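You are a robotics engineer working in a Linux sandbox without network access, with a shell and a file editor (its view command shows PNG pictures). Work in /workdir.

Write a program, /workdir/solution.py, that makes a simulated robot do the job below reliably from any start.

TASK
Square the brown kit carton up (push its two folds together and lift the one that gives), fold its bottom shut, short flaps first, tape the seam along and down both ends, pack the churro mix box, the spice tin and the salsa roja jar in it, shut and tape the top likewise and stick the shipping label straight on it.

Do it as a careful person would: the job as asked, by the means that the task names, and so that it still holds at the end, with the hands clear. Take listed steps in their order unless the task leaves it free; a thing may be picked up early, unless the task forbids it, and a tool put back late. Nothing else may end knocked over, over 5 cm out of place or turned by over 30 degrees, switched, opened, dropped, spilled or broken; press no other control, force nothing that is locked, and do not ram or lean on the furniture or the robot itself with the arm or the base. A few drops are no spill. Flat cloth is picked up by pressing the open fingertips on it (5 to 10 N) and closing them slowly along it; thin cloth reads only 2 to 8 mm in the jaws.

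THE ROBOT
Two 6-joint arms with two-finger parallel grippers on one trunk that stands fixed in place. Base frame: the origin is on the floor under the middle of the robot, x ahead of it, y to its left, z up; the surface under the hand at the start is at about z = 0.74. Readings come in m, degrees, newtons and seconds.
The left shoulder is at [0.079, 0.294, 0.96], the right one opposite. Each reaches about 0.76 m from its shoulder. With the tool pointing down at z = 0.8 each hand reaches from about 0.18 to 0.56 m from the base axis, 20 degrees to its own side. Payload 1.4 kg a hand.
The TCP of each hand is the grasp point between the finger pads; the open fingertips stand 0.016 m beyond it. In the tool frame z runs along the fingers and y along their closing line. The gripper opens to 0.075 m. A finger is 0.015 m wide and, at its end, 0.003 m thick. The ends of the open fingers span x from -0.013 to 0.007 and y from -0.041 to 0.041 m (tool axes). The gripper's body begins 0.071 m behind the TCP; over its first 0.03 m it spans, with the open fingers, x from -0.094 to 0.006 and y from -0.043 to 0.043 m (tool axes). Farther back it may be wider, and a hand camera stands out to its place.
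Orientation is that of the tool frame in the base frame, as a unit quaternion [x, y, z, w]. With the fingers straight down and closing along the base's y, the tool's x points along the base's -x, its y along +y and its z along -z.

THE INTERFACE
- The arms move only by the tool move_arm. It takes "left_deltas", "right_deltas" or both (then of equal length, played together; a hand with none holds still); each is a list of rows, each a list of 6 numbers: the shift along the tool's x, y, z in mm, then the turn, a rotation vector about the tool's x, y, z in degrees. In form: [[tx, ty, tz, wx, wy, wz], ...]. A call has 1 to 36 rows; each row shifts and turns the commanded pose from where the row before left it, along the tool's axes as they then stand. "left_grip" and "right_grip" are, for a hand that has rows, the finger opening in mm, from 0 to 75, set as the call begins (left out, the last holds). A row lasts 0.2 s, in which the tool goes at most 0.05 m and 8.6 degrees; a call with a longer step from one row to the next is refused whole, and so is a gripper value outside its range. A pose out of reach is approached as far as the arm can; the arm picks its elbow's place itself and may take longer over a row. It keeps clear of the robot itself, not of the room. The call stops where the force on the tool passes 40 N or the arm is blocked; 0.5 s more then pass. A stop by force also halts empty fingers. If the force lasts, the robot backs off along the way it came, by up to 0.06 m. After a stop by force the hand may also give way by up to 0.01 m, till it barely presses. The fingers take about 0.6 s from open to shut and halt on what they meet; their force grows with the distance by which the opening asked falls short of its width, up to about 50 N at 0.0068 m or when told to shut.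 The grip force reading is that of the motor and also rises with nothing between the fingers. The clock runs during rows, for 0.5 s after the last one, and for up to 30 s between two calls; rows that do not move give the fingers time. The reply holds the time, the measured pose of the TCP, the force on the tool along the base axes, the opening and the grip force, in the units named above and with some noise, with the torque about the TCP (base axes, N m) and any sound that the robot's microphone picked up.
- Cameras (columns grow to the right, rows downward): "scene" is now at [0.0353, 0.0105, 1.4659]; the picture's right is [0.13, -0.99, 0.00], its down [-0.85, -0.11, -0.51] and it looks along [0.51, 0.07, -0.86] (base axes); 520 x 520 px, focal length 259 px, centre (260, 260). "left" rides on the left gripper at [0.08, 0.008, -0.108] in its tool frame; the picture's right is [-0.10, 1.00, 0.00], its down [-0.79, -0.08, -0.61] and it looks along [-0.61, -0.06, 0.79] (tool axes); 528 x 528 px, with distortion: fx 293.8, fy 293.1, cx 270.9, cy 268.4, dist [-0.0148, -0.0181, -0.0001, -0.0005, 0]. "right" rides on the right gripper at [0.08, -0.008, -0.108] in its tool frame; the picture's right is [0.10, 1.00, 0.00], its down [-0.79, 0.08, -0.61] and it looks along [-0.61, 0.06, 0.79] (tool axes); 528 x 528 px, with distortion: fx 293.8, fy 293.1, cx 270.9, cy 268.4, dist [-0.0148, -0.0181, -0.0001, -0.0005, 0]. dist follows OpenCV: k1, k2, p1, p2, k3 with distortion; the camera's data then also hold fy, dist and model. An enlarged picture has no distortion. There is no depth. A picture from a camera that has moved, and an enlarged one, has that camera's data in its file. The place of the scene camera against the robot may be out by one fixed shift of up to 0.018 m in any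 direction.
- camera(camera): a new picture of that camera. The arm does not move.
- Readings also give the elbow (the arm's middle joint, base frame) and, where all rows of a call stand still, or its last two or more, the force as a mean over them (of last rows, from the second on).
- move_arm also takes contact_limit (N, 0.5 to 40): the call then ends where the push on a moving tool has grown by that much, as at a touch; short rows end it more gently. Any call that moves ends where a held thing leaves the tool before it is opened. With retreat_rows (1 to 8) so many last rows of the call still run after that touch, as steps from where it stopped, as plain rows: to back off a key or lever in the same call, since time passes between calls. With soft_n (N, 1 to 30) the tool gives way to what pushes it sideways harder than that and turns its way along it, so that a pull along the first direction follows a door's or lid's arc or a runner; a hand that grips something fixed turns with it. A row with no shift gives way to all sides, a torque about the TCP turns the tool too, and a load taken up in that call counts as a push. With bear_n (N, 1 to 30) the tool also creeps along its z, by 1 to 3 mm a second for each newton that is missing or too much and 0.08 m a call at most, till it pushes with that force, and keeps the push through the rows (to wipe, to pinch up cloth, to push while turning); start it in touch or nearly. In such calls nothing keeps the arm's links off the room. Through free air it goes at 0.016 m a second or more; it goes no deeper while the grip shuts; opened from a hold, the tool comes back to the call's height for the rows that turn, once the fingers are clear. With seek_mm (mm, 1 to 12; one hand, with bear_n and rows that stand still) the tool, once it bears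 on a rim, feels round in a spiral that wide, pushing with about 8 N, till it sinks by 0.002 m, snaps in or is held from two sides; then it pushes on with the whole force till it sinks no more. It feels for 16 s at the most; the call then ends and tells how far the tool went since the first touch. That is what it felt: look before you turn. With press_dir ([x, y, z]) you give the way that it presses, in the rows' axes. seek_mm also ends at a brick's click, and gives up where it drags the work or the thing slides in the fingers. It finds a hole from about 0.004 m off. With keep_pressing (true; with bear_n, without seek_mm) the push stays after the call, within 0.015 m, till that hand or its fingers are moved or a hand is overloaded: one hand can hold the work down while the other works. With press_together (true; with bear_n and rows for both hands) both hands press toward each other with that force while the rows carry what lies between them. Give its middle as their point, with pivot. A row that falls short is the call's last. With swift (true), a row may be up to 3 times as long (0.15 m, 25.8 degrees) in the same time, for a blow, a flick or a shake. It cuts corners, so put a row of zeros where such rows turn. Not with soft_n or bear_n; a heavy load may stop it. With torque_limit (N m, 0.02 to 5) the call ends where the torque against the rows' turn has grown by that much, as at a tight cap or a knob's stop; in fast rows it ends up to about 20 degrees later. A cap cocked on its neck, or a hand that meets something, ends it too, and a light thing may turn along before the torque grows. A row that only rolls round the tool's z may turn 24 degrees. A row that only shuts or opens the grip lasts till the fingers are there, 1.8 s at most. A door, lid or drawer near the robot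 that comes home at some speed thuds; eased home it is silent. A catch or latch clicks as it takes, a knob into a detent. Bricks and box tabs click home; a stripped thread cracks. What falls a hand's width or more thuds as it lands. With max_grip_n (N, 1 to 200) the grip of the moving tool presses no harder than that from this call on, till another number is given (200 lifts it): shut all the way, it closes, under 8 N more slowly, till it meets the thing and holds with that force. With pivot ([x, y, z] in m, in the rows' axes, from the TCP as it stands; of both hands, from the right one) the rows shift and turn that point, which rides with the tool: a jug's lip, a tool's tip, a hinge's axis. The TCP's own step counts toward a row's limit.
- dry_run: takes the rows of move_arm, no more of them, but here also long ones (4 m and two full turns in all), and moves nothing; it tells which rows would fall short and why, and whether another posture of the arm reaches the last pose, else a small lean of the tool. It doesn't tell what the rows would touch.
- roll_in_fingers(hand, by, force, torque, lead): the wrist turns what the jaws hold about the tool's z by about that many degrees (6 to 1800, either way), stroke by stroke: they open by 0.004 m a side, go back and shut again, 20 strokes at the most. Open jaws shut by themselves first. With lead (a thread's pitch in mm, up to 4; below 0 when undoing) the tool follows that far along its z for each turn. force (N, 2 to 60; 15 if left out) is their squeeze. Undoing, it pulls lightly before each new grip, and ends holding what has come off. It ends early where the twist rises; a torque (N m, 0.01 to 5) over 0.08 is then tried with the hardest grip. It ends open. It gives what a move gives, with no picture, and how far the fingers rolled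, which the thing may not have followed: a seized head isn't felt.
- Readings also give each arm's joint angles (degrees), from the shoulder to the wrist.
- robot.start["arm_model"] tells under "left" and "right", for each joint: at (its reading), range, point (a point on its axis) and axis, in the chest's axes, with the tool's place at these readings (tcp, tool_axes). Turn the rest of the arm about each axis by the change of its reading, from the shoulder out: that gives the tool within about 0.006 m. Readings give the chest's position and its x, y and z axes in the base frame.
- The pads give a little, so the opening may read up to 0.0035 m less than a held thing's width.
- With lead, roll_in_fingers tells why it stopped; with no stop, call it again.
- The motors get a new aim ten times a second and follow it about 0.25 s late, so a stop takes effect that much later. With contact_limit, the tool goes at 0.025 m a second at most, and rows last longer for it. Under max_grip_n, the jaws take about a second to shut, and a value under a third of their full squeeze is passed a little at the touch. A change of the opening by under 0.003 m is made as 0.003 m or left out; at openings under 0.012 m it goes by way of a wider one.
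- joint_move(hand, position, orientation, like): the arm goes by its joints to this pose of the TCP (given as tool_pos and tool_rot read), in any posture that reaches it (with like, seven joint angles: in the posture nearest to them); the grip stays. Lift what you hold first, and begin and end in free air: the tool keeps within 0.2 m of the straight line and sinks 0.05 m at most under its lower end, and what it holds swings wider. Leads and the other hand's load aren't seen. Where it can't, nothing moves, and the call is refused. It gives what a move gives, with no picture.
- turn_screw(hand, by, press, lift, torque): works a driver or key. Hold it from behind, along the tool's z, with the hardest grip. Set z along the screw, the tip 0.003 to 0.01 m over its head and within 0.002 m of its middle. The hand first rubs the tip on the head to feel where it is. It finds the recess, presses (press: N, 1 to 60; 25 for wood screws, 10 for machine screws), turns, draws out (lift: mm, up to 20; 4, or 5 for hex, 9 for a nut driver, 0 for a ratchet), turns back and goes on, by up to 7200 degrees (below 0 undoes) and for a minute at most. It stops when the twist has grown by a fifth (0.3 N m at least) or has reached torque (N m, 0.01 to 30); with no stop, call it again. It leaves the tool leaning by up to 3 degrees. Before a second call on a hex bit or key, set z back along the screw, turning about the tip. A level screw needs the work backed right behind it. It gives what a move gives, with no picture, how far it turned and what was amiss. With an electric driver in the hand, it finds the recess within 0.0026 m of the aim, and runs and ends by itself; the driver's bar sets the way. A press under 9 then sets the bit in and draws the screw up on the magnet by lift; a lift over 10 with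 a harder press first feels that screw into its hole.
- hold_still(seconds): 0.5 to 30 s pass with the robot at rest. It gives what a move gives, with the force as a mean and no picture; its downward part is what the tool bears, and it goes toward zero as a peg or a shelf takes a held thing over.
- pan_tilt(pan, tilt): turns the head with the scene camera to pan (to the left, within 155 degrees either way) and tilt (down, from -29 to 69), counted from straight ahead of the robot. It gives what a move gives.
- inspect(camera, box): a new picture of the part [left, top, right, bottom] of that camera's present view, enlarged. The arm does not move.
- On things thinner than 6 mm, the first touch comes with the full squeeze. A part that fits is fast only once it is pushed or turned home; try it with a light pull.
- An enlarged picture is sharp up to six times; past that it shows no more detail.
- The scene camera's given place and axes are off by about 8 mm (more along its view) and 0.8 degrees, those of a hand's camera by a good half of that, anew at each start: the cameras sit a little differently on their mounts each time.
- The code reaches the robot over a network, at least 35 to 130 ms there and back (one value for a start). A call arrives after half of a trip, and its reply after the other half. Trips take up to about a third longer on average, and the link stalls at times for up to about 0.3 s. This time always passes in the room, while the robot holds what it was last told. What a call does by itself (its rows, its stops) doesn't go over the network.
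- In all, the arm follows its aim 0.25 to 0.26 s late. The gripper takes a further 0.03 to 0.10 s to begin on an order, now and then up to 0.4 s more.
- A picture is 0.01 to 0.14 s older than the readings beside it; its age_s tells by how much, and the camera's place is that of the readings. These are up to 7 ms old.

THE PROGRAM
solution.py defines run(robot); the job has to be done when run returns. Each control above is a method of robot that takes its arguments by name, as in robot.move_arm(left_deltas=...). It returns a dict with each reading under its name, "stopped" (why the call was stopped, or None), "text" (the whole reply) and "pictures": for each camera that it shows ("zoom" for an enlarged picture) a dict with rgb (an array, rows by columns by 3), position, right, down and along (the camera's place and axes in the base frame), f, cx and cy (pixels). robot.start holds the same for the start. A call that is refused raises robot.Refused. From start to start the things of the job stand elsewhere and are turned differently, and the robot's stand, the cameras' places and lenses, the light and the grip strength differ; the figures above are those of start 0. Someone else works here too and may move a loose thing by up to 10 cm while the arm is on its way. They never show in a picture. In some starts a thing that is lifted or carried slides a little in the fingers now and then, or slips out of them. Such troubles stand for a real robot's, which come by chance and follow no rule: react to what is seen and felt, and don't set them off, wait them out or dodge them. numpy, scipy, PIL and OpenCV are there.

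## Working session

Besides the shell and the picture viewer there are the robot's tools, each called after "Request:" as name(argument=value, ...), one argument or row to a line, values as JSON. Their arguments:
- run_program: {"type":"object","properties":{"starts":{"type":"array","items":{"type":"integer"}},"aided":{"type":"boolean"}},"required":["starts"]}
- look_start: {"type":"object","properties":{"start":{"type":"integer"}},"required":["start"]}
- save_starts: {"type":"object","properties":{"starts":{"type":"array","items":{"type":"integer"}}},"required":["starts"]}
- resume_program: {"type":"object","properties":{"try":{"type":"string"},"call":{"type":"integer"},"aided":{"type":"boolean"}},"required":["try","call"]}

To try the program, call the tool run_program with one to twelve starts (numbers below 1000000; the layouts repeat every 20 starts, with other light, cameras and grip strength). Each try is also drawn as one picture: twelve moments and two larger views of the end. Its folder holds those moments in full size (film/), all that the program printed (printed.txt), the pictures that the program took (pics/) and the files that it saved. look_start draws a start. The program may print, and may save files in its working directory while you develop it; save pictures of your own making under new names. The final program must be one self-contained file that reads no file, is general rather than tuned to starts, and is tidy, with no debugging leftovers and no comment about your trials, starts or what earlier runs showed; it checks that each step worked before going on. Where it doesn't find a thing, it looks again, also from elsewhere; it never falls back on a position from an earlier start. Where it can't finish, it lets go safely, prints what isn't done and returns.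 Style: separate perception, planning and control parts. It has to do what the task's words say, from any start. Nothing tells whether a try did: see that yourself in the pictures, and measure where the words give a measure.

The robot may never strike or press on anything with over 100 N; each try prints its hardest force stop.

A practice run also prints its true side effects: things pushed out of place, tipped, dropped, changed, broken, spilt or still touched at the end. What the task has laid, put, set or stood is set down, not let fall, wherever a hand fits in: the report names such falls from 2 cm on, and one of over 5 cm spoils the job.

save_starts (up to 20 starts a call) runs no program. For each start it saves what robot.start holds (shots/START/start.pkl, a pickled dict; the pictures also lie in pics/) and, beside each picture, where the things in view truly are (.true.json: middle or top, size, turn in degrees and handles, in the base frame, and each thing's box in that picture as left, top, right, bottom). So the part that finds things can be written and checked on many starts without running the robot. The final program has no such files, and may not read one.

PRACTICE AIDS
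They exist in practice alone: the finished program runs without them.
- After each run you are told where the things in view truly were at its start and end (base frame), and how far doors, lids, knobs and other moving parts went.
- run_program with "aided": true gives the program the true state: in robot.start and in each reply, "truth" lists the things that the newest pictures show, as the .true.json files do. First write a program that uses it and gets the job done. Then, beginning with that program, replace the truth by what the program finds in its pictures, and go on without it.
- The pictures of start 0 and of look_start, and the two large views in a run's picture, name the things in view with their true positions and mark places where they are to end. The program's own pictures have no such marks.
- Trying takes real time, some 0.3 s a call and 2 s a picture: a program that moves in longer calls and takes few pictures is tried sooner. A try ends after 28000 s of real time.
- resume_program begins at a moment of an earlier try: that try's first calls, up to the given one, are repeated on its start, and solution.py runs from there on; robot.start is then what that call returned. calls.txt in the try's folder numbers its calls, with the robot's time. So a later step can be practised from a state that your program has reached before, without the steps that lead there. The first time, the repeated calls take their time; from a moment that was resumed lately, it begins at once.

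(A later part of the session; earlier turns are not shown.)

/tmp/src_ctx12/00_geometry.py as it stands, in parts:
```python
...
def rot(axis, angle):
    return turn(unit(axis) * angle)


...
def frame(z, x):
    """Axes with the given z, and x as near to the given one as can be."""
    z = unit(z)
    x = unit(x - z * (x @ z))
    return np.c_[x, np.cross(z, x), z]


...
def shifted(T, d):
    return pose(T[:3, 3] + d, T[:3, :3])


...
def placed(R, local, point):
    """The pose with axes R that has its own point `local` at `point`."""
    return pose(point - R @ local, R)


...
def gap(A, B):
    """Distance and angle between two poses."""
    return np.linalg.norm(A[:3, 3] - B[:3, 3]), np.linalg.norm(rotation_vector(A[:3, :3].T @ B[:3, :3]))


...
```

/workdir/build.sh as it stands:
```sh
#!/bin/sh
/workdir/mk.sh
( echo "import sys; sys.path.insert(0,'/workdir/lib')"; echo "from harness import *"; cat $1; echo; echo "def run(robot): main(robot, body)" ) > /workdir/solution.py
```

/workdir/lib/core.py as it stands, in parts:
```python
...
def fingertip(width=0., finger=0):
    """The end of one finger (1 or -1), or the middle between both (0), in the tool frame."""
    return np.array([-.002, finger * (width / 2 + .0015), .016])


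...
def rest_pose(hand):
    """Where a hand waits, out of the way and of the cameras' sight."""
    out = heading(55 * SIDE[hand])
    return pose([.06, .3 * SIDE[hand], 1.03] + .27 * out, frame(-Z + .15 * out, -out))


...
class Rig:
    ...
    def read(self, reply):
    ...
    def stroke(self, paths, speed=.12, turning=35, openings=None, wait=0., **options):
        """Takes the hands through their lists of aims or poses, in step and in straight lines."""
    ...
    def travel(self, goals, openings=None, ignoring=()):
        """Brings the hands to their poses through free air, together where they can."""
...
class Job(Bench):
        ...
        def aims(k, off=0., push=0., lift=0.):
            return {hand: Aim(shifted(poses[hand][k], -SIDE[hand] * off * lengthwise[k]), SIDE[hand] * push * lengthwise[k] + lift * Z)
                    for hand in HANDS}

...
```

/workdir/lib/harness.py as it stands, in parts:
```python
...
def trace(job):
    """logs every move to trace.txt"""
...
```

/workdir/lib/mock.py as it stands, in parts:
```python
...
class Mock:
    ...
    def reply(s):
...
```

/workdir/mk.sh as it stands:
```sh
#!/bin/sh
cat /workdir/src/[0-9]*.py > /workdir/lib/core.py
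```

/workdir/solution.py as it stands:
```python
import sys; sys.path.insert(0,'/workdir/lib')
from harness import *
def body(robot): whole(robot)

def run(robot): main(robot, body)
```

```bash
cd /workdir && grep -h "stopped in" runs/0[234]*/trace.txt | cut -c1-260 | awk '{print}' | sed 's/the commanded pose is now the measured one//' | sort | uniq | tail -30; grep -n "^15[4-7]\b" runs/049_start10/calls.txt | cut -c1-600
```

```text
101 170s shut_long_flaps/fold/stroke L lag[0 0 0] F[2 1 1] w34 R lag[0 0 0] F[-1 -0 1] w0 | [379 -92 866] -101 90 c89 [6 92 83 94]  stopped in row 1 (left hand): the held thing left the tool; 
110 187s fold_short_flaps/overbend_short_flaps/stroke L lag[0 0 0] F[3 3 0] w0 R lag[0 0 0] F[-0 2 -0] w0 | [387 -71 866] -26 90 c51 [1 5 -1 1]  stopped in row 2 (left hand): the force on the tool passed its limit at 40 N (the readings are from after the stop)
113 150s square/break_open/stroke L lag[0 0 0] F[-1 1 0] w0 R lag[0 0 0] F[-1 -1 2] w6 | [351 -80 742] -77 0 c2 [0 -0 0 0]  stopped in row 4 (left hand): the force on the tool passed its limit at 40 N (the readings are from after the stop); the commanded pose 
127 203s fold_short_flaps/overbend_short_flaps/stroke L lag[0 0 0] F[-1 -1 -0] w0 R lag[0 0 0] F[0 -2 2] w2 | [283 -142 866] -27 90 c74 [-6 1 2 28]  stopped in row 2 (right hand): the force on the tool passed its limit at 41 N (the readings are from after the 
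137 209s body/tape_test/travel R lag[0 0 0] F[4 7 1] w22 | [366 47 866] -133 90 c87 [42 94 42 94]  stopped in row 36 (right hand): the force on the tool passed its limit at 40 N (the readings are from after the stop); 
156 248s seal/shut_long_flaps/stroke L lag[0 0 0] F[-1 -1 2] w42 | [378 -165 865] -77 89 c88 [80 93 85 89]  stopped in row 3 (left hand): the arm was blocked (hand on something outside); 
169 273s seal/shut_long_flaps/stroke L lag[0 0 0] F[2 0 3] w42 | [323 -174 865] -83 89 c88 [76 91 24 92]  stopped in row 3 (left hand): the arm was blocked (hand on something outside); 
177 265s seal/shut_long_flaps/stroke L lag[0 0 0] F[-1 -2 1] w42 | [404 -171 866] -80 90 c90 [73 89 82 89]  stopped in row 3 (left hand): the arm was blocked (hand on something outside); 
190 298s shut_long_flaps/fold/stroke R lag[0 0 0] F[0 -1 0] w0 L lag[0 0 0] F[1 0 0] w3 | [321 -171 869] -87 91 c88 [2 8 1 26]  stopped in row 1 (right hand): the arm was blocked; 
194 294s let_go/put/travel R lag[0 0 0] F[1 -1 -1] w0 | [394 -79 866] -107 90 c87 [47 88 37 89]  stopped in row 34 (right hand): the held thing left the tool; 
224 332s carry/put/travel R lag[0 0 0] F[0 -5 -4] w22 | [394 -79 866] -107 90 c87 [47 88 37 89]  stopped in row 6 (right hand): the arm was blocked; 
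225 342s wrapd/glide/stroke R lag[0 0 0] F[-1 1 -0] w0 | [363 -22 742] -84 0 c30 [0 -0 0 0] heard: thud stopped in row 5 (right hand): the held thing left the tool; 
231 417s shut_long_flaps/fold/stroke L lag[0 0 0] F[0 -1 -0] w60 R lag[0 0 0] F[-0 -1 1] w0 | [521 -143 792] -87 90 c89 [1 50 1 67]  stopped in row 10 (right hand): the arm was blocked (hand on something outside); 
234 331s seal/shut_long_flaps/stroke L lag[0 0 0] F[0 -0 1] w42 | [385 -165 866] -82 90 c90 [51 89 86 89]  stopped in row 3 (left hand): the arm was blocked (hand on something outside); 
46 69s carry/take/stroke R lag[0 0 0] F[-1 0 1] w0 | [501 -141 742] -88 0 c2 [0 -0 0 0]  stopped in row 4 (right hand): the held thing left the tool; 
60 88s prepare/square/stroke L lag[0 0 0] F[-1 1 -0] w0 R lag[0 0 0] F[1 -0 0] w8 | [405 -155 742] -100 0 c2 [0 -0 0 0]  stopped in row 6 (right hand): the force on the tool passed its limit at 40 N (the readings are from after the stop); the commanded pose is
70 116s carry/put/travel R lag[0 0 0] F[-1 -3 -0] w0 | [378 -55 866] -79 90 c86 [-0 -0 1 0]  stopped in row 1 (right hand): the held thing left the tool; 
77 110s square/break_open/stroke L lag[0 0 0] F[-1 -1 2] w0 R lag[0 0 0] F[-0 0 1] w7 | [355 -80 742] -76 0 c2 [0 -0 0 0]  stopped in row 5 (left hand): the force on the tool passed its limit at 40 N (the readings are from after the stop); the commanded pose i
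95 131s square/break_open/stroke L lag[0 0 0] F[0 -0 -0] w0 R lag[0 0 0] F[0 0 0] w7 | [353 -80 742] -77 0 c2 [0 -0 0 0]  stopped in row 5 (left hand): the force on the tool passed its limit at 40 N (the readings are from after the stop); the commanded pose is
154:154 242.8 s move_arm
155:155 245.9 s move_arm
156:156 247.6 s move_arm
157:157 249.0 s move_arm
```

```bash
cd /workdir && cat src/00_geometry.py | sed -n 60,120p; cat > dev/z1.py <<'EOF'
def body(robot):
    b=Job(robot);rig=b.rig;trace(b)
    c=np.array(tr('brown kit carton')[0]);say(c)
    say(robot.dry_run(left_deltas=[[0,0,10,0,0,0]])['text'][:600])
    rig.travel({h:rest_pose(h) for h in HANDS},dict.fromkeys(HANDS,0))
    def info(tag):
        d,a=gap(rig.commanded[LEFT],rig.read_poses[LEFT]);say(tag,'off %.0f mm %.1f deg'%(d*1e3,a),'lag',n0(rig.lag(LEFT)*1e3),'F',n0(rig.reply['left_contact_force']),'w%.0f'%(rig.widths[LEFT]*1e3))
    def resync(T):
        r=robot.joint_move(hand='left',position=T[:3,3].tolist(),orientation=Rotation.from_matrix(T[:3,:3]).as_quat().tolist(),like=list(rig.reply['left_joint angles']))
        rig.read(r);rig.commanded[LEFT]=T;rig.aims[LEFT]=Aim(T);info('joint_move');say(r['text'][:200])
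    for lean in (25,45):
        R=rot(Z,-45)@rot(Y,-lean)@frame(-Z,-X);T=placed(R,fingertip(),c+[0,.06,.006])
        rig.travel({LEFT:shifted(T,.04*Z)},{LEFT:0});info('above');resync(shifted(T,.04*Z))
        try:
            rig.stroke({LEFT:[T]})
            for F in (10,13,16,19,23):
                rig.stroke({LEFT:[Aim(T,-F*Z)]},wait=1.);info(f'lean {lean} F {F}')
        except Stopped as e: info('stopped')
        rig.stroke({LEFT:[shifted(T,.04*Z)]});info('up');resync(shifted(T,.04*Z))
        try:
            rig.stroke({LEFT:[T,Aim(T,-11*Z)]});info('11')
            rig.stroke({LEFT:[Aim(placed(R,fingertip(.042,-1),c+[0,.06,.006]),-13*Z)]},openings={LEFT:.042},wait=.6);info('open 13')
            rig.stroke({LEFT:[Aim(rig.aims[LEFT].T,-19*Z)]});info('19')
        except Stopped as e: info('stopped')
        rig.stroke({LEFT:[shifted(T,.04*Z)]});info('up');resync(shifted(T,.04*Z))
    rig.travel({LEFT:rest_pose(LEFT)});info('rest')
EOF
./build.sh dev/z1.py
```

```text
    return np.degrees(Rotation.from_matrix(R).as_rotvec())


def frame(z, x):
    """Axes with the given z, and x as near to the given one as can be."""
    z = unit(z)
    x = unit(x - z * (x @ z))
    return np.c_[x, np.cross(z, x), z]


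def pose(p, R=np.eye(3)):
    T = np.eye(4)
    T[:3, :3], T[:3, 3] = R, p
    return T


def planar(x, y, yaw, z):
    return pose([x, y, z], rot(Z, yaw))


def inv(T):
    return pose(-T[:3, :3].T @ T[:3, 3], T[:3, :3].T)


def apply(T, points):
    return np.asarray(points, float) @ T[:3, :3].T + T[:3, 3]


def shifted(T, d):
    return pose(T[:3, 3] + d, T[:3, :3])


def backed(T, distance):
    """A tool pose drawn back along its fingers."""
    return shifted(T, -distance * T[:3, 2])


def about(point, axis, angle):
    R = rot(axis, angle)
    return pose(point - R @ point, R)


def placed(R, local, point):
    """The pose with axes R that has its own point `local` at `point`."""
    return pose(point - R @ local, R)


def between(A, B, t):
    R = A[:3, :3] @ turn(t * rotation_vector(A[:3, :3].T @ B[:3, :3]))
    return pose(A[:3, 3] * (1 - t) + B[:3, 3] * t, R)


def gap(A, B):
    """Distance and angle between two poses."""
    return np.linalg.norm(A[:3, 3] - B[:3, 3]), np.linalg.norm(rotation_vector(A[:3, :3].T @ B[:3, :3]))


def apply_all(poses, point):
    return poses[..., :3, :3] @ point + poses[..., :3, 3]
```

Request:
run_program(
  starts=[10],
  aided=true,
)

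```text
start 10: the program ran to its end; ended at 50 s after 33 calls; force stops 0; side effects: none; picture: runs/050_start10/film.png
truly, at the start (base frame, m): brown kit carton middle [0.32, -0.099, 0.742], turned -77.0 degrees; churro mix box middle [0.384, 0.129, 0.759], turned -108.0 degrees; brown kit carton inside top [0.277, -0.11, 0.818], turned -77.0 degrees; spice tin middle [0.29, 0.168, 0.756], turned 98.0 degrees; salsa roja jar middle [0.291, 0.302, 0.76], turned -4.0 degrees; shipping label middle [0.503, 0.183, 0.815], turned -124.0 degrees; brown kit carton left bottom flap middle [0.229, -0.084, 0.748], turned to 0.0 degrees (shut 90.0, open 0.0); brown kit carton left wall middle [0.312, -0.065, 0.748], turned to 2.0 degrees (shut 90.0, open 0.0); brown kit carton front bottom flap middle [0.234, -0.12, 0.742], turned to 0.0 degrees (shut 90.0, open 0.0); label feeder middle [0.524, 0.169, 0.777], turned -124.0 degrees; brown kit carton left top flap middle [0.395, -0.046, 0.748], turned to 0.0 degrees (shut 90.0, open 0.0); brown kit carton front top flap middle [0.407, -0.079, 0.742], turned to 0.0 degrees (shut 90.0, open 0.0); brown kit carton back bottom flap middle [0.268, -0.266, 0.751], turned to 0.0 degrees (shut 90.0, open 0.0); brown kit carton back wall middle [0.354, -0.245, 0.751], turned to 178.0 degrees (shut 90.0, open 0.0); brown kit carton back top flap middle [0.441, -0.225, 0.751], turned to 0.0 degrees (shut 90.0, open 0.0)
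truly, at the end (base frame, m): brown kit carton middle [0.307, -0.098, 0.742], turned -73.0 degrees; churro mix box middle [0.384, 0.129, 0.759], turned -108.0 degrees; brown kit carton inside top [0.264, -0.111, 0.818], turned -73.0 degrees; spice tin middle [0.29, 0.168, 0.756], turned 98.0 degrees; salsa roja jar middle [0.291, 0.302, 0.76], turned -4.0 degrees; shipping label middle [0.503, 0.183, 0.815], turned -124.0 degrees; brown kit carton right bottom flap middle [0.279, -0.3, 0.744], turned to -0.0 degrees (shut 90.0, open 0.0); red tape gun middle [0.453, -0.477, 0.769], turned -13.0 degrees; brown kit carton back bottom flap middle [0.265, -0.268, 0.751], turned to 0.0 degrees (shut 90.0, open 0.0); folded teal t-shirt middle [0.426, 0.738, 0.791], turned -90.0 degrees; folded teal t-shirt middle [0.428, 0.745, 0.771], turned -89.0 degrees; brown kit carton back wall middle [0.35, -0.242, 0.751], turned to 178.0 degrees (shut 90.0, open 0.0); folded teal t-shirt middle [0.416, 0.739, 0.75], turned -91.0 degrees
truly, parts that move: brown kit carton left bottom flap turns from 90 (shut) to 0 (open) degrees: 0 at the start, 0 to 0 on the way, 0 at the end; brown kit carton left wall turns from 90 (shut) to 0 (open) degrees: 2 at the start, 2 to 2.1 on the way, 2 at the end; brown kit carton front bottom flap turns from 90 (shut) to 0 (open) degrees: 0 at the start, 0 to 0 on the way, 0 at the end; brown kit carton left top flap turns from 90 (shut) to 0 (open) degrees: 0 at the start, 0 to 0.2 on the way, 0.2 at the end; brown kit carton front top flap turns from 90 (shut) to 0 (open) degrees: 0 at the start, 0 to 0.1 on the way, 0 at the end; brown kit carton back bottom flap turns from 90 (shut) to 0 (open) degrees: 0 at the start, 0 to 0 on the way,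 0 at the end; brown kit carton back wall turns from 90 (shut) to 0 (open) degrees: 178 at the start, 178 to 178 on the way, 178 at the end; brown kit carton back top flap turns from 90 (shut) to 0 (open) degrees: 0 at the start, 0 to 0 on the way, 0 at the end
```

```bash
cd /workdir && cut -c1-400 runs/050_start10/log.txt
```

```text
[0 0s] [ 0.32  -0.099  0.742]
[1 0s] every row is in reach
[3 5s] above off 3 mm 0.6 deg lag [3 1 1] F [1 -1 0] w0
[4 6s] joint_move off 2 mm 0.2 deg lag [2 1 -0] F [-2 2 1] w0
[4 6s] clock: 5.6
left_tool_pos: [0.3123, -0.0335, 0.8018]
left_tool_rot: [0.374, 0.901, -0.084, 0.201]
left_contact_force: [-2.1, 1.8, 0.8]
left_moment: [-0.05, -0.01, 0.01]
left_gripper_width: 0.0
left_gra
[6 9s] lean 25 F 10 off 54 mm 8.6 deg lag [2 1 -6] F [-2 0 14] w0
[7 11s] lean 25 F 13 off 68 mm 11.1 deg lag [2 1 -6] F [-1 -0 15] w0
[8 13s] lean 25 F 16 off 81 mm 13.4 deg lag [3 0 -5] F [-1 -0 20] w0
[9 14s] lean 25 F 19 off 94 mm 15.8 deg lag [4 -1 -4] F [-1 -0 22] w0
[10 16s] lean 25 F 23 off 109 mm 18.7 deg lag [6 -3 -2] F [-1 0 26] w0
[11 18s] up off 4 mm 0.3 deg lag [3 -1 2] F [-1 0 -2] w0
[12 19s] joint_move off 1 mm 0.2 deg lag [1 -0 1] F [-2 4 1] w0
[12 19s] clock: 18.9
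left_tool_pos: [0.3128, -0.0328, 0.8011]
left_tool_rot: [0.375, 0.902, -0.083, 0.199]
left_contact_force: [-2.0, 4.3, 0.6]
left_moment: [-0.03, -0.03, -0.05]
left_gripper_width: 0.0
left_g
[13 21s] 11 off 58 mm 9.3 deg lag [1 -1 -6] F [-1 2 16] w0
[14 22s] open 13 off 67 mm 10.7 deg lag [4 1 -5] F [-0 -1 17] w42
[15 23s] 19 off 92 mm 15.7 deg lag [6 -1 -3] F [-1 1 24] w42
[16 25s] up off 2 mm 0.1 deg lag [-0 -2 1] F [-0 -1 -2] w42
[17 26s] joint_move off 2 mm 0.2 deg lag [0 -1 1] F [-0 0 -0] w42
[17 26s] clock: 25.6
left_tool_pos: [0.3135, -0.0319, 0.8004]
left_tool_rot: [0.374, 0.902, -0.082, 0.199]
left_contact_force: [-0.5, 0.5, -0.1]
left_moment: [0.01, 0.0, -0.01]
left_gripper_width: 0.0424
left_
[18 27s] above off 1 mm 0.6 deg lag [-0 -1 1] F [1 -2 -1] w0
[19 28s] joint_move off 1 mm 0.6 deg lag [-0 -1 1] F [0 -0 0] w0
[19 28s] clock: 27.6
left_tool_pos: [0.3111, -0.0295, 0.797]
left_tool_rot: [0.352, 0.856, -0.145, 0.35]
left_contact_force: [0.1, -0.5, 0.0]
left_moment: [-0.01, 0.02, 0.0]
left_gripper_width: 0.0
left_grasp_
[21 31s] lean 45 F 10 off 82 mm 14.8 deg lag [-3 6 -8] F [-1 0 12] w0
[22 33s] lean 45 F 13 off 103 mm 18.4 deg lag [-3 6 -8] F [-1 1 14] w0
[23 34s] lean 45 F 16 off 121 mm 22.2 deg lag [-1 4 -6] F [-2 0 19] w0
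[24 36s] lean 45 F 19 off 140 mm 25.8 deg lag [0 3 -4] F [-1 1 22] w0
  !stopped move_arm stopped in row 3 (left hand): the arm was blocked (hand on something outside); the commanded pose is now the measured one
[25 38s] stopped off 0 mm 0.0 deg lag [0 0 0] F [-1 1 3] w0
[26 39s] up off 16 mm 3.2 deg lag [7 -8 14] F [2 -2 -3] w0
[27 40s] joint_move off 1 mm 0.3 deg lag [1 0 1] F [0 -0 -3] w0
[27 40s] clock: 39.6
left_tool_pos: [0.3103, -0.0301, 0.7966]
left_tool_rot: [0.354, 0.854, -0.147, 0.351]
left_contact_force: [0.5, -0.3, -2.9]
left_moment: [-0.05, -0.02, -0.02]
left_gripper_width: 0.0
left_
[28 42s] 11 off 86 mm 15.4 deg lag [-0 4 -7] F [-4 2 17] w0
[29 43s] open 13 off 101 mm 18.4 deg lag [2 7 -7] F [-3 2 18] w42
[30 44s] 19 off 138 mm 25.4 deg lag [5 5 -4] F [-2 2 22] w42
[31 46s] up off 2 mm 0.4 deg lag [-1 -2 1] F [2 -3 -2] w42
[32 47s] joint_move off 1 mm 0.2 deg lag [-0 -1 1] F [-0 -1 -1] w42
[32 47s] clock: 46.8
left_tool_pos: [0.3112, -0.0289, 0.797]
left_tool_rot: [0.355, 0.854, -0.145, 0.353]
left_contact_force: [-0.1, -0.9, -0.7]
left_moment: [0.06, 0.04, 0.02]
left_gripper_width: 0.0423
left_
[33 50s] rest off 3 mm 0.5 deg lag [-2 1 2] F [2 2 0] w42
[33 50s] end
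```

```bash
cd /workdir && cut -c1-150 runs/049_start10/trace.txt | sed -n 1,8p; for s in 16 6 13 8 5; do echo; grep "rest/travel\|survey/travel" runs/049_start$s/trace.txt | cut -c1-110 | awk 'NR%3==1' | head -7; done; sed -n 1,172p src/50_room.py
```

```text
3 4s attempt/survey/travel L lag[-2 1 -3] F[-1 -3 -3] w75 R lag[-1 0 -1] F[2 -1 1] w75 | [320 -99 742] -77 0 c2 [0 - 0 0]  
7 10s attempt/survey/travel L lag[-0 0 0] F[-1 -0 -4] w75 R lag[-0 -1 -0] F[0 0 1] w75 | [320 -99 742] -77 0 c2 [0 - 0 0]  
10 12s attempt/survey/travel L lag[-1 -0 0] F[-2 1 -0] w75 R lag[0 -0 2] F[1 1 2] w75 | [320 -99 742] -77 0 c2 [0 - 0 0]  
13 15s attempt/survey/travel L lag[-0 -0 -1] F[-2 -0 -0] w75 R lag[-0 -1 -0] F[-0 2 1] w75 | [320 -99 742] -77 0 c2 [0 -0 0 0]  
16 18s attempt/survey/travel L lag[2 -1 -0] F[2 0 -0] w75 R lag[-1 -1 -0] F[-0 0 -1] w75 | [320 -99 742] -77 0 c2 [0 -0 0 0]  
19 20s attempt/survey/travel L lag[0 2 -1] F[-1 -0 0] w75 R lag[-1 -1 1] F[-3 0 0] w75 | [320 -99 742] -77 0 c2 [0 -0 0 0]  
22 42s carry/rest/travel L lag[3 -1 -2] F[-2 3 1] w75 | [320 -99 742] -77 0 c2 [0 -0 0 0]  
23 45s carry/take/travel R lag[1 0 2] F[-3 -2 0] w75 | [320 -99 742] -77 0 c2 [0 -0 0 0]  

3 4s attempt/survey/travel L lag[0 -1 -2] F[-0 1 -0] w75 R lag[0 1 -3] F[1 -1 -1] w75 | [528 -83 742] -94 0 c2
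13 16s attempt/survey/travel L lag[0 0 0] F[-2 0 0] w75 R lag[-2 1 0] F[-2 1 1] w75 | [528 -83 742] -94 0 c2 [
22 41s carry/rest/travel R lag[-1 -0 -2] F[-2 -2 -3] w75 | [528 -83 742] -94 0 c2 [0 -0 0 0]  
64 114s carry/rest/travel L lag[1 1 -0] F[2 -1 -2] w70 | [378 -55 866] -79 90 c86 [-0 -0 1 0]  
161 240s let_go/rest/travel L lag[-5 21 7] F[-1 3 -1] w3 R lag[0 -0 0] F[1 0 1] w0 | [292 503 945] 52 135 c88 
198 300s let_go/rest/travel R lag[3 -1 0] F[1 2 -1] w75 | [186 783 11] 37 6 c88 [-50 87 19 80]  

1 2s attempt/survey/travel L lag[0 1 -2] F[0 -1 -0] w75 R lag[4 -0 -4] F[3 -2 2] w75 | [505 -167 742] -98 0 c2
11 12s attempt/survey/travel L lag[-1 -1 0] F[-2 2 -2] w75 R lag[-1 0 -1] F[-4 3 -2] w75 | [505 -167 742] -98 
20 40s carry/rest/travel R lag[-4 -0 -1] F[-3 -2 -2] w75 | [505 -167 742] -98 0 c2 [0 -0 0 0]  
67 112s slide_flat/rest/travel L lag[-3 4 -5] F[-1 0 1] w0 R lag[-1 -0 -3] F[3 3 3] w0 | [432 -80 742] -94 0 c
107 185s carry/rest/travel L lag[-2 2 -2] F[-2 1 1] w70 | [379 -48 866] -78 90 c87 [0 -0 1 0]  
198 312s lead/rest/travel R lag[-1 -1 -1] F[-3 -1 -4] w0 | [391 -104 865] -84 89 c88 [-0 88 -1 88]  
276 412s let_go/rest/travel L lag[1 -0 -3] F[2 -0 -3] w42 R lag[-2 -1 -2] F[1 1 2] w0 | [421 -196 865] -72 90 

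3 4s attempt/survey/travel L lag[-1 -1 -3] F[-0 -1 -1] w75 R lag[-0 -2 -1] F[1 -1 1] w75 | [428 -62 742] -79 0
13 16s attempt/survey/travel L lag[-1 0 0] F[-2 2 -2] w75 R lag[-1 -0 1] F[-0 -0 1] w75 | [428 -62 742] -79 0 
22 44s carry/rest/travel R lag[0 1 -2] F[-1 0 -2] w75 | [428 -62 742] -79 0 c2 [0 -0 0 0]  
60 107s lead/rest/travel R lag[1 -1 -3] F[-3 -2 -4] w6 | [423 -33 742] -91 0 c89 [1 -0 -0 0]  
127 216s lead/rest/travel R lag[-1 0 -1] F[2 0 1] w0 | [290 -141 865] -48 89 c87 [-2 99 -1 99]  
202 312s let_go/rest/travel L lag[-5 -7 -17] F[2 -1 -1] w0 R lag[-8 -8 -1] F[-0 -0 -1] w0 | [344 -168 865] -77
226 341s find/rest/travel R lag[-8 -8 -1] F[4 2 2] w75 | [344 -168 865] -77 90 c92 [50 91 21 92]  

3 3s attempt/survey/travel L lag[-1 0 -1] F[2 1 1] w75 R lag[1 -1 -0] F[-2 3 -2] w75  
13 13s attempt/survey/travel L lag[0 -1 -3] F[1 -1 -1] w75 R lag[0 1 -3] F[-0 0 -1] w75 | [514 -251 742] -91 0
22 41s carry/rest/travel R lag[0 3 -1] F[-1 -2 0] w75 | [514 -251 742] -91 0 c2 [0 -0 0 0]  
86 151s carry/rest/travel L lag[2 0 2] F[-3 3 3] w70 | [321 -50 866] -77 90 c88 [0 -0 1 0]  
159 254s let_go/rest/travel L lag[0 1 6] F[1 -0 -1] w0 | [358 -264 866] -48 90 c83 [-1 8 -1 24]  
195 306s let_go/rest/travel L lag[-1 -12 7] F[-3 2 3] w18 R lag[2 -5 13] F[1 -0 1] w0 | [304 -159 866] -95 90 
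219 331s find/rest/travel R lag[2 -6 12] F[2 2 2] w75 | [304 -159 866] -95 90 c86 [0 8 1 26]  

1 2s attempt/survey/travel L lag[0 0 -2] F[0 -1 0] w75 R lag[1 0 -2] F[-2 3 -4] w75 | [519 -215 742] -65 0 c2 
11 14s attempt/survey/travel L lag[1 0 -2] F[1 -0 1] w75 R lag[0 0 -2] F[-0 1 -1] w75 | [519 -215 742] -65 0 c
20 39s carry/rest/travel R lag[-1 1 -1] F[-5 -0 -4] w75 | [519 -215 742] -65 0 c2 [0 -0 0 0]  
81 134s lead/rest/travel R lag[-1 2 -0] F[-0 1 -1] w6 | [483 -101 742] -107 0 c90 [1 -0 0 0]  
144 224s lead/rest/travel R lag[0 0 0] F[4 1 3] w0 | [386 -58 866] -63 90 c88 [-1 83 -2 86]  
239 339s let_go/rest/travel L lag[-3 -11 32] F[-3 3 3] w42 R lag[-14 7 -31] F[-1 -0 0] w0 | [385 -165 866] -82
283 387s find/rest/travel R lag[2 -13 6] F[4 2 3] w75 | [385 -165 866] -82 90 c90 [51 87 53 87]  


# ======================================================================================
# Planning: clearance and routes
# ======================================================================================

NO_BALLS = np.zeros((0, 4))
PEDESTAL = [(pose([0, 0, .9]), np.array([.06, .06, .6])), (pose([.03, .01, 1.5]), np.array([.09, .12, .09]))]


class Aim:
    """A tool pose, with the force that a point of the tool is to exert there."""

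    def __init__(self, T, force=(0, 0, 0), at=fingertip()):
        self.T, self.force, self.at = T, np.array(force, float), at

    def toward(self, other, t):
        return Aim(between(self.T, other.T, t), self.force * (1 - t) + other.force * t, other.at)


def solid(T, size, middle=(0, 0, 0)):
    """An obstacle: a pose and half sizes."""
    return T @ pose(middle), np.asarray(size) / 2


def sheets(faces):
    """Obstacles for boards with these faces."""
    solids = []
    for a, b, c, d in faces:
        axes = frame(np.cross(b - a, d - a), b - a)
        solids.append(solid(pose((a + c) / 2, axes), [np.linalg.norm(b - a), np.linalg.norm(d - a), BOARD]))
    return solids


UNKNOWN = [solid(pose([.7, -.1, TABLE]), [1.1, 2.2, .16]), solid(pose([.9, -.2, TABLE]), [.5, 1., .62])]


def leaflet_solids(place):
    foot = planar(*place, TABLE) @ pose([0, 0, 0], rot(X, -LEAFLET_LEAN))
    return [solid(foot, [LEAFLET_SIZE[0], .06, LEAFLET_SIZE[1]], [0, .03, LEAFLET_SIZE[1] / 2])]


def thing_solids(name, T):
    if name == GUN:
        return [solid(T, [.12, .022, .034]), solid(T, [.1, .1, .058], ROLL), solid(T, [.075, .06, .058], [.21, -.02, 0]),
                solid(T, [.07, .05, .01], [.06, .02, -.024])]
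    if name == LABEL:
        return [solid(T, LABEL_SIZE + [0, 0, .004])]
    return [solid(T, GOODS[name])]


def thing_balls(name, T):
    """A thing as balls, in the frame in which it has the pose T."""
    if name == GUN:
        balls = [(x, 0, 0, .017) for x in (-.045, -.015, .015, .045)]
        balls += [(*(ROLL + .03 * heading(a)), .028) for a in range(0, 360, 45)]
        balls += [(*(p + z * Z), .012) for p in (ROLLER, (.215, -.01, 0), (.195, -.02, 0)) for z in (-.017, 0, .017)]
    else:
        size = LABEL_SIZE + .004 if name == LABEL else GOODS[name]
        radius = size.min() / 2
        balls = [(*((size / 2 - radius) * [x, y, 0]), radius) for x in (-1, 0, 1) for y in (-1, 0, 1)]
    balls = np.array(balls)
    return np.c_[apply(T, balls[:, :3]), balls[:, 3]]


def clearance(middles, radii, solids):
    """The least distance between balls (..., n, 3) and obstacles."""
    least = np.full(middles.shape[:-2], 1.)
    for T, half in solids:
        over = np.abs((middles - T[:3, 3]) @ T[:3, :3]) - half
        distance = np.sqrt((np.maximum(over, 0) ** 2).sum(-1)) + np.minimum(over.max(-1), 0)
        least = np.minimum(least, (distance - radii).min(-1))
    return least


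def apart(first, second):
    """The least distance between two sets of balls."""
    (a, a_radii), (b, b_radii) = first, second
    square = (a * a).sum(-1)[..., :, None] + (b * b).sum(-1)[..., None, :] - 2 * a @ np.swapaxes(b, -1, -2)
    return (np.sqrt(np.maximum(square, 0)) - a_radii[:, None] - b_radii).min((-1, -2))


class Room:
    """The obstacles by name."""

    def __init__(self):
        self.solids = {"table": [solid(pose([.7, -.1, TABLE - .058]), [1.1, 2.2, .1])], "robot": PEDESTAL}

    def without(self, *names):
        return [s for name, solids in self.solids.items() if name not in names for s in solids]


def ease(hand, poses, balls, solids):
    """For tool poses (..., 4, 4): the joints' margin and the clearance of the arm."""
    q, margin = inverse(hand, poses)
    clear = np.full(margin.shape, -1.)
    if (margin > 0).any():
        clear[margin > 0] = clearance(*arm_balls(hand, q[margin > 0], balls), solids)
    return margin, clear


def merit(hand, strokes, balls, solids, enough=.02):
    """For strokes (n, steps, 4, 4): positive where all steps are in reach and clear, 1 where they amply are."""
    strokes = np.asarray(strokes)
    result = np.minimum((inverse(hand, strokes)[1].min(-1) - 3) / 12, 1)
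    for part in np.array_split(np.flatnonzero(result > 0), 1 + len(result) * strokes.shape[1] // 2000):
        if len(part):
            result[part] = np.minimum(result[part], ease(hand, strokes[part], balls, solids)[1].min(-1) / enough)
    return result


def joint_line(hand, a, b, step=.02):
    """Joint angles from a to b, so close that no part of the arm jumps farther than the step."""
    travel = np.radians(np.abs(b - a)) @ [.5, .5, .4, .28, .22, .14]
    return np.linspace(a, b, 2 + int(travel / step))


def find_route(hand, start, goal, balls, solids, other, known=(), ample=.025):
    """Joint waypoints from start to goal that keep clear of the obstacles and of the other arm's balls; known ones are tried too."""
    def room(q):
        own = arm_balls(hand, q, balls)
        return np.minimum(clearance(*own, solids), apart(own, other) - .01)

    ends = np.array([start, goal])
    end_room, end_tools = room(ends), forward(hand, ends)

    def passable(q):
        away = np.linalg.norm(forward(hand, q)[:, None, :3, 3] - end_tools[:, :3, 3], axis=-1)
        return room(q) >= np.minimum((end_room - .003 + .15 * away).min(1), ample)

    if passable(joint_line(hand, start, goal)).all():
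        return [start, goal]
    random = np.random.default_rng(0)
    near = [shifted(backed(T, back), up * Z) for T in end_tools for back in (0, .05, .1) for up in (0, .05, .11, .2)]
    q, margin = inverse(hand, np.array(near))
    nodes = np.vstack([ends, q[margin > 1], rest_angles(hand), *known])
    blocked = set()
    for count in (30, 80, 150):
        mixes = start + (goal - start) * random.uniform(-.1, 1.1, (count, 6)) + random.normal(0, 1, (count, 6)) * [15, 20, 20, 25, 20, 20]
        mixes = np.clip(mixes, LIMITS[:, 0] + 3, LIMITS[:, 1] - 3)
        mixes = mixes[np.abs(inverse(hand, forward(hand, mixes))[0] - mixes).max(1) < .1]
        nodes = np.vstack([nodes, mixes[passable(mixes)]])
        cost = np.linalg.norm((nodes[:, None] - nodes) * [1.5, 1.5, 1.2, .8, .7, .5], axis=-1) + 15
        queue, done = [(cost[0, 1], 0., [0])], set()
        for _ in range(400):
            if not queue:
                break
            _, length, path = heapq.heappop(queue)
            last, leg = path[-1], tuple(path[-2:])
            if last in done or leg in blocked:
                continue
            if len(leg) == 2 and not passable(joint_line(hand, *nodes[list(leg)])).all():
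                blocked.add(leg)
                continue
            if last == 1:
                return list(nodes[path])
            done.add(last)
            for k in set(range(len(nodes))) - done:
                heapq.heappush(queue, (length + cost[last, k] + cost[k, 1] * (k != 1), length + cost[last, k], path + [k]))
    if ample > .02:
        return find_route(hand, start, goal, balls, solids, other, known, .012)
    raise Failure(f"no clear way for the {hand} arm")


def rest_pose(hand):
    """Where a hand waits, out of the way and of the cameras' sight."""
    out = heading(55 * SIDE[hand])
    return pose([.06, .3 * SIDE[hand], 1.03] + .27 * out, frame(-Z + .15 * out, -out))


def rest_angles(hand):
    return inverse(hand, rest_pose(hand))[0]
```

```bash
cd /workdir && for s in 16 5 13 6 8; do echo == $s; grep "overbend_short_flaps/stroke" runs/049_start$s/trace.txt | head -7 | cut -d' ' -f1,4- | cut -c1-150; done
```

```text
== 16
121 L lag[-6 -1 3] F[-4 -8 0] w0 R lag[5 -1 6] F[3 -2 4] w0 | [385 0 866] -91 90 c86 [-1 43 -1 54]  
122 L lag[-2 -0 4] F[0 1 6] w0 R lag[-2 1 4] F[1 -4 3] w0 | [386 -1 866] -91 90 c87 [-2 77 -1 78]  
123 L lag[-7 0 -9] F[2 1 4] w0 R lag[2 1 -2] F[-1 1 6] w0 | [385 -1 866] -91 90 c88 [-2 111 -1 112]  
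124 L lag[-9 -0 -4] F[2 1 3] w0 R lag[8 1 0] F[-2 0 4] w0 | [385 -1 866] -91 90 c88 [-2 136 -1 127]  
125 L lag[-5 -0 1] F[4 5 3] w0 R lag[5 1 5] F[-3 -0 6] w0 | [385 -1 866] -91 90 c88 [-2 147 -1 134]  
126 L lag[-4 -0 -0] F[0 -3 0] w0 R lag[4 1 5] F[-4 4 5] w0 | [385 -1 866] -91 90 c88 [-2 147 -1 134]  
128 L lag[11 25 -1] F[-2 -8 -5] w0 R lag[-1 -1 1] F[3 -8 -4] w0 | [385 -1 866] -91 90 c88 [-2 88 -1 81]  
== 5
135 L lag[-4 -0 4] F[-8 -4 -2] w0 R lag[5 1 4] F[3 0 3] w0 | [386 -58 866] -63 90 c86 [-1 51 -1 49]  
136 L lag[1 1 0] F[-5 -2 3] w0 R lag[-0 1 3] F[1 -1 5] w0 | [386 -58 866] -63 90 c87 [-2 80 -2 78]  
137 L lag[-0 2 -4] F[3 1 3] w0 R lag[5 0 -3] F[-0 6 4] w0 | [386 -58 866] -63 90 c88 [-2 110 -2 103]  
138 L lag[-3 2 -3] F[7 3 4] w0 R lag[8 0 2] F[-2 4 5] w0 | [386 -58 866] -63 90 c88 [-2 126 -2 122]  
139 L lag[-7 1 -3] F[4 3 2] w0 R lag[9 1 3] F[-3 -5 2] w0 | [386 -58 866] -63 90 c88 [-2 141 -2 144]  
140 L lag[-7 0 -3] F[-1 -2 1] w0 R lag[7 1 4] F[-1 -1 2] w0 | [386 -58 866] -63 90 c88 [-2 139 -2 144]  
142 L lag[-0 -1 0] F[-6 -3 -4] w0 R lag[-1 -1 1] F[-3 -7 -4] w0 | [386 -58 866] -63 90 c88 [-1 83 -2 86]  
== 13
118 L lag[-7 -3 4] F[-2 -0 3] w0 R lag[9 3 2] F[5 4 4] w0 | [284 -136 865] -46 90 c86 [-1 32 0 54]  
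119 L lag[-3 -2 3] F[-4 1 4] w0 R lag[6 4 2] F[2 -2 6] w0 | [285 -136 865] -46 89 c87 [-2 70 -1 80]  
120 L lag[-5 -2 -5] F[3 -1 3] w0 R lag[7 3 5] F[1 3 7] w0 | [285 -135 865] -46 89 c88 [-2 102 -1 107]  
121 L lag[-11 -1 -5] F[4 -1 3] w0 R lag[9 3 3] F[-3 0 6] w0 | [285 -135 865] -46 89 c88 [-2 141 -1 128]  
122 L lag[-12 -1 -4] F[6 -1 1] w0 R lag[4 4 10] F[-3 1 8] w0 | [286 -134 865] -46 89 c85 [-2 153 -1 152]  
123 L lag[-12 -1 -4] F[1 0 1] w0 R lag[3 4 9] F[-4 -0 3] w0 | [287 -135 865] -46 89 c85 [-2 152 -1 152]  
125 L lag[-1 -1 0] F[-3 1 -2] w0 R lag[1 4 0] F[-2 -3 -2] w0 | [290 -141 865] -48 89 c87 [-2 99 -1 99]  
== 6
145 L lag[-2 -1 5] F[-3 -1 1] w0 R lag[5 1 -0] F[2 4 3] w0 | [399 -66 865] -72 89 c89 [-1 51 -1 49]  
146 L lag[2 0 4] F[2 1 5] w0 R lag[0 2 -2] F[1 5 6] w0 | [399 -66 865] -72 89 c89 [-1 86 -1 76]  
147 L lag[-1 1 -4] F[-3 -4 1] w0 R lag[5 2 -2] F[-0 2 3] w0 | [399 -66 865] -72 89 c89 [-1 110 -1 105]  
148 L lag[-6 1 -4] F[5 2 2] w0 R lag[6 2 4] F[-1 1 4] w0 | [399 -66 865] -72 89 c89 [-1 126 -1 127]  
149 L lag[-7 1 -1] F[5 2 1] w0 R lag[6 3 3] F[-2 7 4] w0 | [399 -66 865] -72 89 c89 [-1 136 -1 146]  
150 L lag[-7 1 -0] F[6 4 2] w0 R lag[5 2 2] F[-2 -0 0] w0 | [399 -66 865] -72 89 c89 [-1 136 -1 146]  
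162 L lag[-1 -2 -0] F[-4 -3 -1] w0 R lag[-4 -3 -6] F[1 8 2] w0 | [399 -66 865] -72 89 c89 [-1 82 -1 88]  
== 8
124 L lag[-4 3 -0] F[-5 -1 -1] w0 R lag[23 21 34] F[5 3 16] w3 | [289 -134 863] -30 89 c78 [-4 1 4 28]  
125 L lag[-8 6 -10] F[-8 -1 -1] w0 R lag[28 22 52] F[5 -3 25] w2 | [287 -136 862] -27 88 c74 [-6 1 6 28]  
126 L lag[-8 5 4] F[3 4 10] w0 R lag[30 22 68] F[2 -8 33] w2 | [287 -136 862] -27 88 c74 [-6 1 6 28]  
127 L lag[0 0 0] F[-1 -1 -0] w0 R lag[0 0 0] F[0 -2 2] w2 | [283 -142 866] -27 90 c74 [-6 1 2 28]  stopped in row 2 (right hand): the force on the too
139 L lag[-2 2 -5] F[-0 -0 0] w0 R lag[-5 2 -14] F[2 6 3] w0 | [368 -227 865] -46 90 c81 [-2 8 1 25]  
140 L lag[-8 0 -14] F[1 0 2] w0 R lag[-1 9 -13] F[1 0 3] w0 | [382 -219 877] -43 94 c81 [-1 8 -0 23]  
141 L lag[-11 -2 -10] F[0 1 0] w0 R lag[0 14 3] F[1 4 8] w0 | [385 -215 873] -43 93 c81 [-1 8 -1 24]  
```

```bash
cd /workdir && cat src/58_places.py src/56_packing.py | cut -c1-220
```

```text
# ======================================================================================
# Planning: where on the table each part of the job is done
# ======================================================================================

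DRIFT = np.array([-.003, .018, -1])  # of the carton's place as it is squared


def plan_with(plan, *arguments, solids, gun):
    """A plan that keeps off the gun if it can."""
    result, score = plan(*arguments, solids + gun)
    return result if score > .1 else plan(*arguments, solids)[0]


def standing_sweep(lying, goal, solids, gun):
    hand, poses = plan_with(plan_standing, lying, goal, solids=solids, gun=gun)
    return Swept([(hand, poses, LEADING_GAP)], [lying, goal, lying.but(place=goal.place)])


def laying_sweep(start, lying, solids, gun):
    poses, lengthwise, width = plan_with(plan_turning, start, lying, -90, solids=solids, gun=gun)
    return Swept([(hand, [shifted(T, -SIDE[hand] * off * along) for T, along in zip(poses[hand], lengthwise) for off in (0, .03)],
                   width * (hand == LEFT)) for hand in HANDS], [start, lying])


class Places:
    """The carton's places for each part of the job, and what is swept over before and after the bottom is taped."""

    def __init__(self, flat, table, solids, gun):
        front, self.flat = table[0], flat.place
        self.taping = np.array([max(.425, front + .105), -.165, -82])
        self.labelling = [self.taping, self.taping + [0, -.035, 17], self.taping + [0, -.06, 0], self.taping + [0, .08, 0]]
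        packings = [Carton((x, y, -90), ON_BOTTOM) for y in (-.035, -.06, -.01) for x in {max(x, front + .1) for x in (.4, .37)}]
        self.packing = max(packings, key=lambda carton: 5 * roominess(carton) + carton.place[0] / 100
                           + min(clearance(surface_points(carton.faces()), 0, solids[1:]), .055)).place
        self.folding = [self.taping, self.taping + [0, .07, -3], self.packing]

        def turning_over(place):
            lying = Carton(place, short=90, long=90)
            scores = plan_turning(lying.but(stance=ON_FLAPS), lying, -90, solids)[1], self.upright(lying, solids)[1]
            return min(*scores, .4) - 3 * lying.off(self.taping)

        shifts = [(0, 0, 0), (0, 0, -8), (0, .03, -4), (0, -.035, -8), (-.03, -.035, -10), (-.03, -.065, -14), (0, -.07, -12)]
        self.turning = max((np.maximum(self.taping + shift, [front + .1, -1, -180]) for shift in shifts), key=turning_over)

        def ranked(places, obstacles, cost):
            plans = [(score - 1.5 * flat.off(place) - .1 * (flat.off(place) > 0) - cost(place), np.array(place), styles, score)
                     for place, (styles, score) in zip(places, plan_squaring(places, table, obstacles))]
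            return sorted(plans, key=lambda plan: -plan[0])

        def unwieldy(place):
            return -np.mean([np.clip(self.upright(Carton(place + DRIFT + shift), solids)[1], -1.5, .5) for shift in (0, [-.012, 0, 4])])

        def cramped(place):
            return 12 * max(.425 - place[0] + .0045 * (place[2] + 95), 0) + 4 * max(place[1] + .08, 0)

        grid = itertools.product(np.arange(.37, .51, .03), np.arange(-.23, .02, .03), (-108, -102, -95, -88))
        best = ranked([flat.place, *grid], solids, cramped)[:16]
        costs = {tuple(plan[1]): unwieldy(plan[1]) for plan in best}
        plans = ranked(list(costs), solids, lambda place: costs[place] + .4) + ranked(list(costs), solids + gun, costs.get)
        rank, self.squaring, styles, self.squaring_score = max(plans, key=lambda plan: plan[0])
        if rank < -3:
            raise Failure("there is no place to square the carton")
        self.early = Swept([(hand, poses, 0) for hand, poses in squaring_strokes(flat.but(place=self.squaring), styles).items()],
                           [flat.but(place=place) for place in sliding_way(flat, self.squaring, solids)])
        lying = Carton(self.squaring + DRIFT)
        self.early += standing_sweep(lying, self.upright(lying, solids)[0], solids, gun) + Swept(cartons=[Carton(self.taping, ON_FLAPS)])
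        self.late = self.turning_over_sweep(solids, [])

    def upright(self, lying, solids):
        """Where best to stand the lying carton on its far end, and the score for that."""
        others = [(self.packing[0], y, yaw) for y, yaw in ((-.1, -80), (-.04, -78), (-.1, -70), (-.16, -75), (-.05, -68))]
        plans = []
        for place in [self.taping if lying.loose else self.packing, *others]:
            goal = Carton(place, ON_FLAPS if lying.loose else ON_BOTTOM)
            plans.append((goal, plan_standing(lying, goal, solids)[1] - .15 * bool(plans)))
            if plans[-1][1] > .55:
                break
        return max(plans, key=lambda plan: plan[1])

    def turning_over_sweep(self, solids, gun):
        lying = Carton(self.turning, short=90, long=90)
        return (laying_sweep(lying.but(stance=ON_FLAPS), lying, solids, gun) + standing_sweep(lying, self.upright(lying, solids)[0], solids, gun)
                + Swept(cartons=[Carton(self.packing, ON_BOTTOM)]))


# ======================================================================================
# Planning: packing and labelling
# ======================================================================================

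FLOOR = 2 * BOARD + .004  # the height at which goods are let go

# The least and the most x, y, yaw, roll and pitch at which each of the goods is let go, in the carton's plan.
# Only the tin is low enough to lie where the short flaps swing down.
SLOTS = {BOX: ((0, -.042, 178, 0, -4), (0, -.032, 182, 22, 6)),
         TIN: ((.058, .03, 170, -22, -4), (.062, .04, 188, 0, 9)),
         JAR: ((-.018, .026, 150, -22, -6), (-.013, .04, 210, 0, 9))}


def improve(score, values, low, high, rounds=5, count=30):
    """A random search from each row of values on; gives the best values and their scores."""
    random = np.random.default_rng(0)
    for k in range(rounds):
        steps = random.normal(0, .4 * .6 ** k, (len(values), count, len(low))) * np.subtract(high, low)
        steps[:, 0] = 0
        trials = np.clip(values[:, None] + steps, low, high)
        scores = score(trials)
        values = trials[np.arange(len(values)), scores.argmax(1)]
    return values, scores.max(1)


def symmetries(name):
    return np.array([planar(0, 0, yaw, 0) for yaw in range(0, 360, 30 if name == JAR else 180)])


def in_carton(carton, name, values, height):
    """Poses of one of the goods for values (..., 5) as in SLOTS, with its lowest edge at the height."""
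    T = np.zeros(values.shape[:-1] + (4, 4))
    T[..., :3, :3] = Rotation.from_euler("ZXY", values[..., 2:].reshape(-1, 3), degrees=True).as_matrix().reshape(T[..., :3, :3].shape)
    T[..., :2, 3], T[..., 2, 3], T[..., 3, 3] = values[..., :2], height + np.abs(T[..., 2, :3]) @ GOODS[name] / 2, 1
    return carton.ground @ T


def resting_in(name, T):
    """Where in the carton's plan a thing comes to lie that is let go at the pose T."""
    return planar(T[0, 3], T[1, 3] - .025 * T[1, 2], azimuth(T[:3, 0]), 2 * BOARD + GOODS[name][2] / 2)


def packing_room(carton, name, poses, grips, beside):
    """How much room the left hand and the thing have; touching other goods matters less than touching the carton."""
    faces = carton.faces()
    boards = sheets(np.concatenate([faces[:4], faces[5::2]]))
    q, margin = inverse(LEFT, poses @ grips)
    hand = arm_balls(LEFT, q, hand_balls(gripped_width(name) + .008))
    outline = np.unique(SHAPES[name][0].reshape(-1, 3).round(4), axis=0)
    thing = outline @ np.swapaxes(poses[..., :3, :3], -1, -2) + poses[..., None, :3, 3]
    soft = np.minimum(clearance(thing, 0, boards + beside), clearance(*hand, beside))
    return np.minimum(np.minimum(clearance(*hand, boards), soft + .005), (margin - 4) / 300)


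def plan_packing_grasps(carton, name, beside):
    """The best grasps on one of the goods, and the room that each leaves in the carton."""
    reach = (GOODS[name][0] - GOODS[name][1]) / 2 * .95
    grips = np.array([pose([x, 0, GOODS[name][2] / 2 - .02 + .016 * cos(lean)], frame(-Z, X) @ rot(Y, lean))
                      for lean in range(-45, 10, 9) for x in sorted({-reach, 0, reach})])
    low, high = SLOTS[name]
    rooms = improve(lambda v: packing_room(carton, name, in_carton(carton, name, v, FLOOR), grips[:, None], beside),
                    np.tile(np.mean(SLOTS[name], 0), (len(grips), 1)), low, high)[1]
    best = [k for k in np.argsort(-rooms)[:3 if name == JAR else 6] if rooms[k] > min(.004, rooms.max() - .002)]
    return grips[best], rooms[best]


def roominess(carton):
    return min(.006, *(plan_packing_grasps(carton, name, [])[1][0] for name in (BOX, JAR)))


def packing_picks(name, poses, grips, rooms, solids):
    """Scores (poses, symmetries, grips) for picking one of the goods up with each packing grasp."""
    turned = symmetries(name)[:, None] @ grips
    picks = handling(LEFT, poses, turned.reshape(-1, 4, 4), solids).reshape(len(poses), len(turned), -1)
    return graded(np.minimum(picks, .4), -100 * rooms)


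def plan_packing_way(carton, name, grip, beside):
    """Tool poses from the carton's floor up to above its flaps."""
    low, high = np.array(SLOTS[name])
    values, way = np.mean(SLOTS[name], 0)[None], []
    for rise, play in ((0, 0), (.022, 1), (.05, 1), (.08, 1), (.115, 1), (.15, .5), (.19, 0)):
        def score(trials):
            room = packing_room(carton, name, in_carton(carton, name, trials, FLOOR + rise), grip, beside)
            return np.minimum(room, .025) - np.abs(trials - values[:, None]) @ [.02, .02, 2e-5, 2e-5, 2e-5]

        values = improve(score, values, low, high, count=50)[0]
        way.append(in_carton(carton, name, values[0], FLOOR + rise) @ grip)
        low, high = values[0] + play * np.outer([-1, 1], [.012, .014, 6, 9, 4])
    return np.array(way)


PINCH, PINCH_GAP = np.array([0, -.042, 0]), .02  # where the fingertips meet on the label's overhang
TAPPING = 7.


def plan_label(label, carton, solids):
    """The left hand's pinch, the label's pose in it and on the carton, the way to lay it and the right hand's taps on it."""
    boards = sheets(carton.faces())
    styles = np.array(list(itertools.product(range(-60, 61, 15), (-1, 1), (0, 10, 20, 30))))
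    flat = np.array([placed(rot(Z, yaw) @ frame(Y, side * X), fingertip(), PINCH + .02 * sin(yaw) * X) for yaw, side, _ in styles])
    pinches = flat @ np.array([about(fingertip(), X, -side * pitch) for _, side, pitch in styles])
    strokes = label @ np.stack([pinches @ pose(-.045 * Z), pinches, pose(.07 * Z) @ pinches], 1)
    picks = graded(merit(LEFT, strokes, hand_balls(PINCH_GAP), solids + boards, .005), np.abs(styles) @ [.004, 0, .012])
    best = -9, None
    for side, tilt in itertools.product((-1, 1), (28, 35, 42)):
        spot = carton.lid @ planar(0, side * (FLANK - LABEL_SIZE[0] / 2 - .003), -90, BOARD)
        arc = [spot @ pose([0, ahead, up]) @ about(PINCH, X, -tilt) for ahead, up in ((.025, .11), (.025, .07), (.009, .04), (0, .011))]
        layings = np.array(arc) @ flat[:, None]
        scores = graded(np.minimum(merit(LEFT, layings, hand_balls(.008), solids + boards, .004), picks + 1), tilt / 100 - picks)
        k = scores.argmax()
        if scores[k] > best[0]:
            best = scores[k], (pinches[k], inv(flat[k]), spot, layings[k])
    if best[1] is None:
        return None, -9
    spot, laying = best[1][2:]
    styles = np.array(list(itertools.product((0, 15, 30, 45), (-1, 1))))
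    axes = np.array([carton.lid[:3, :3] @ rot(Y, lean) @ frame(-Z, side * X) for lean, side in styles])
    taps = at_tips(axes[:, None], apply(spot, [(0, y, 0) for y in np.linspace(.046, -.046, 5)]))
    merits = touching(RIGHT, approached(taps, .03 * Z), [boards], solids, .056)
    room = apart(arm_balls(RIGHT, inverse(RIGHT, taps[:, 0])[0], hand_balls(.04)), arm_balls(LEFT, inverse(LEFT, laying[-1])[0], hand_balls(0)))
    taps, score = pick(taps, np.minimum(merits, room / .03 - .3), styles[:, 0] / 150)
    return (*best[1], taps), min(best[0], score)
```

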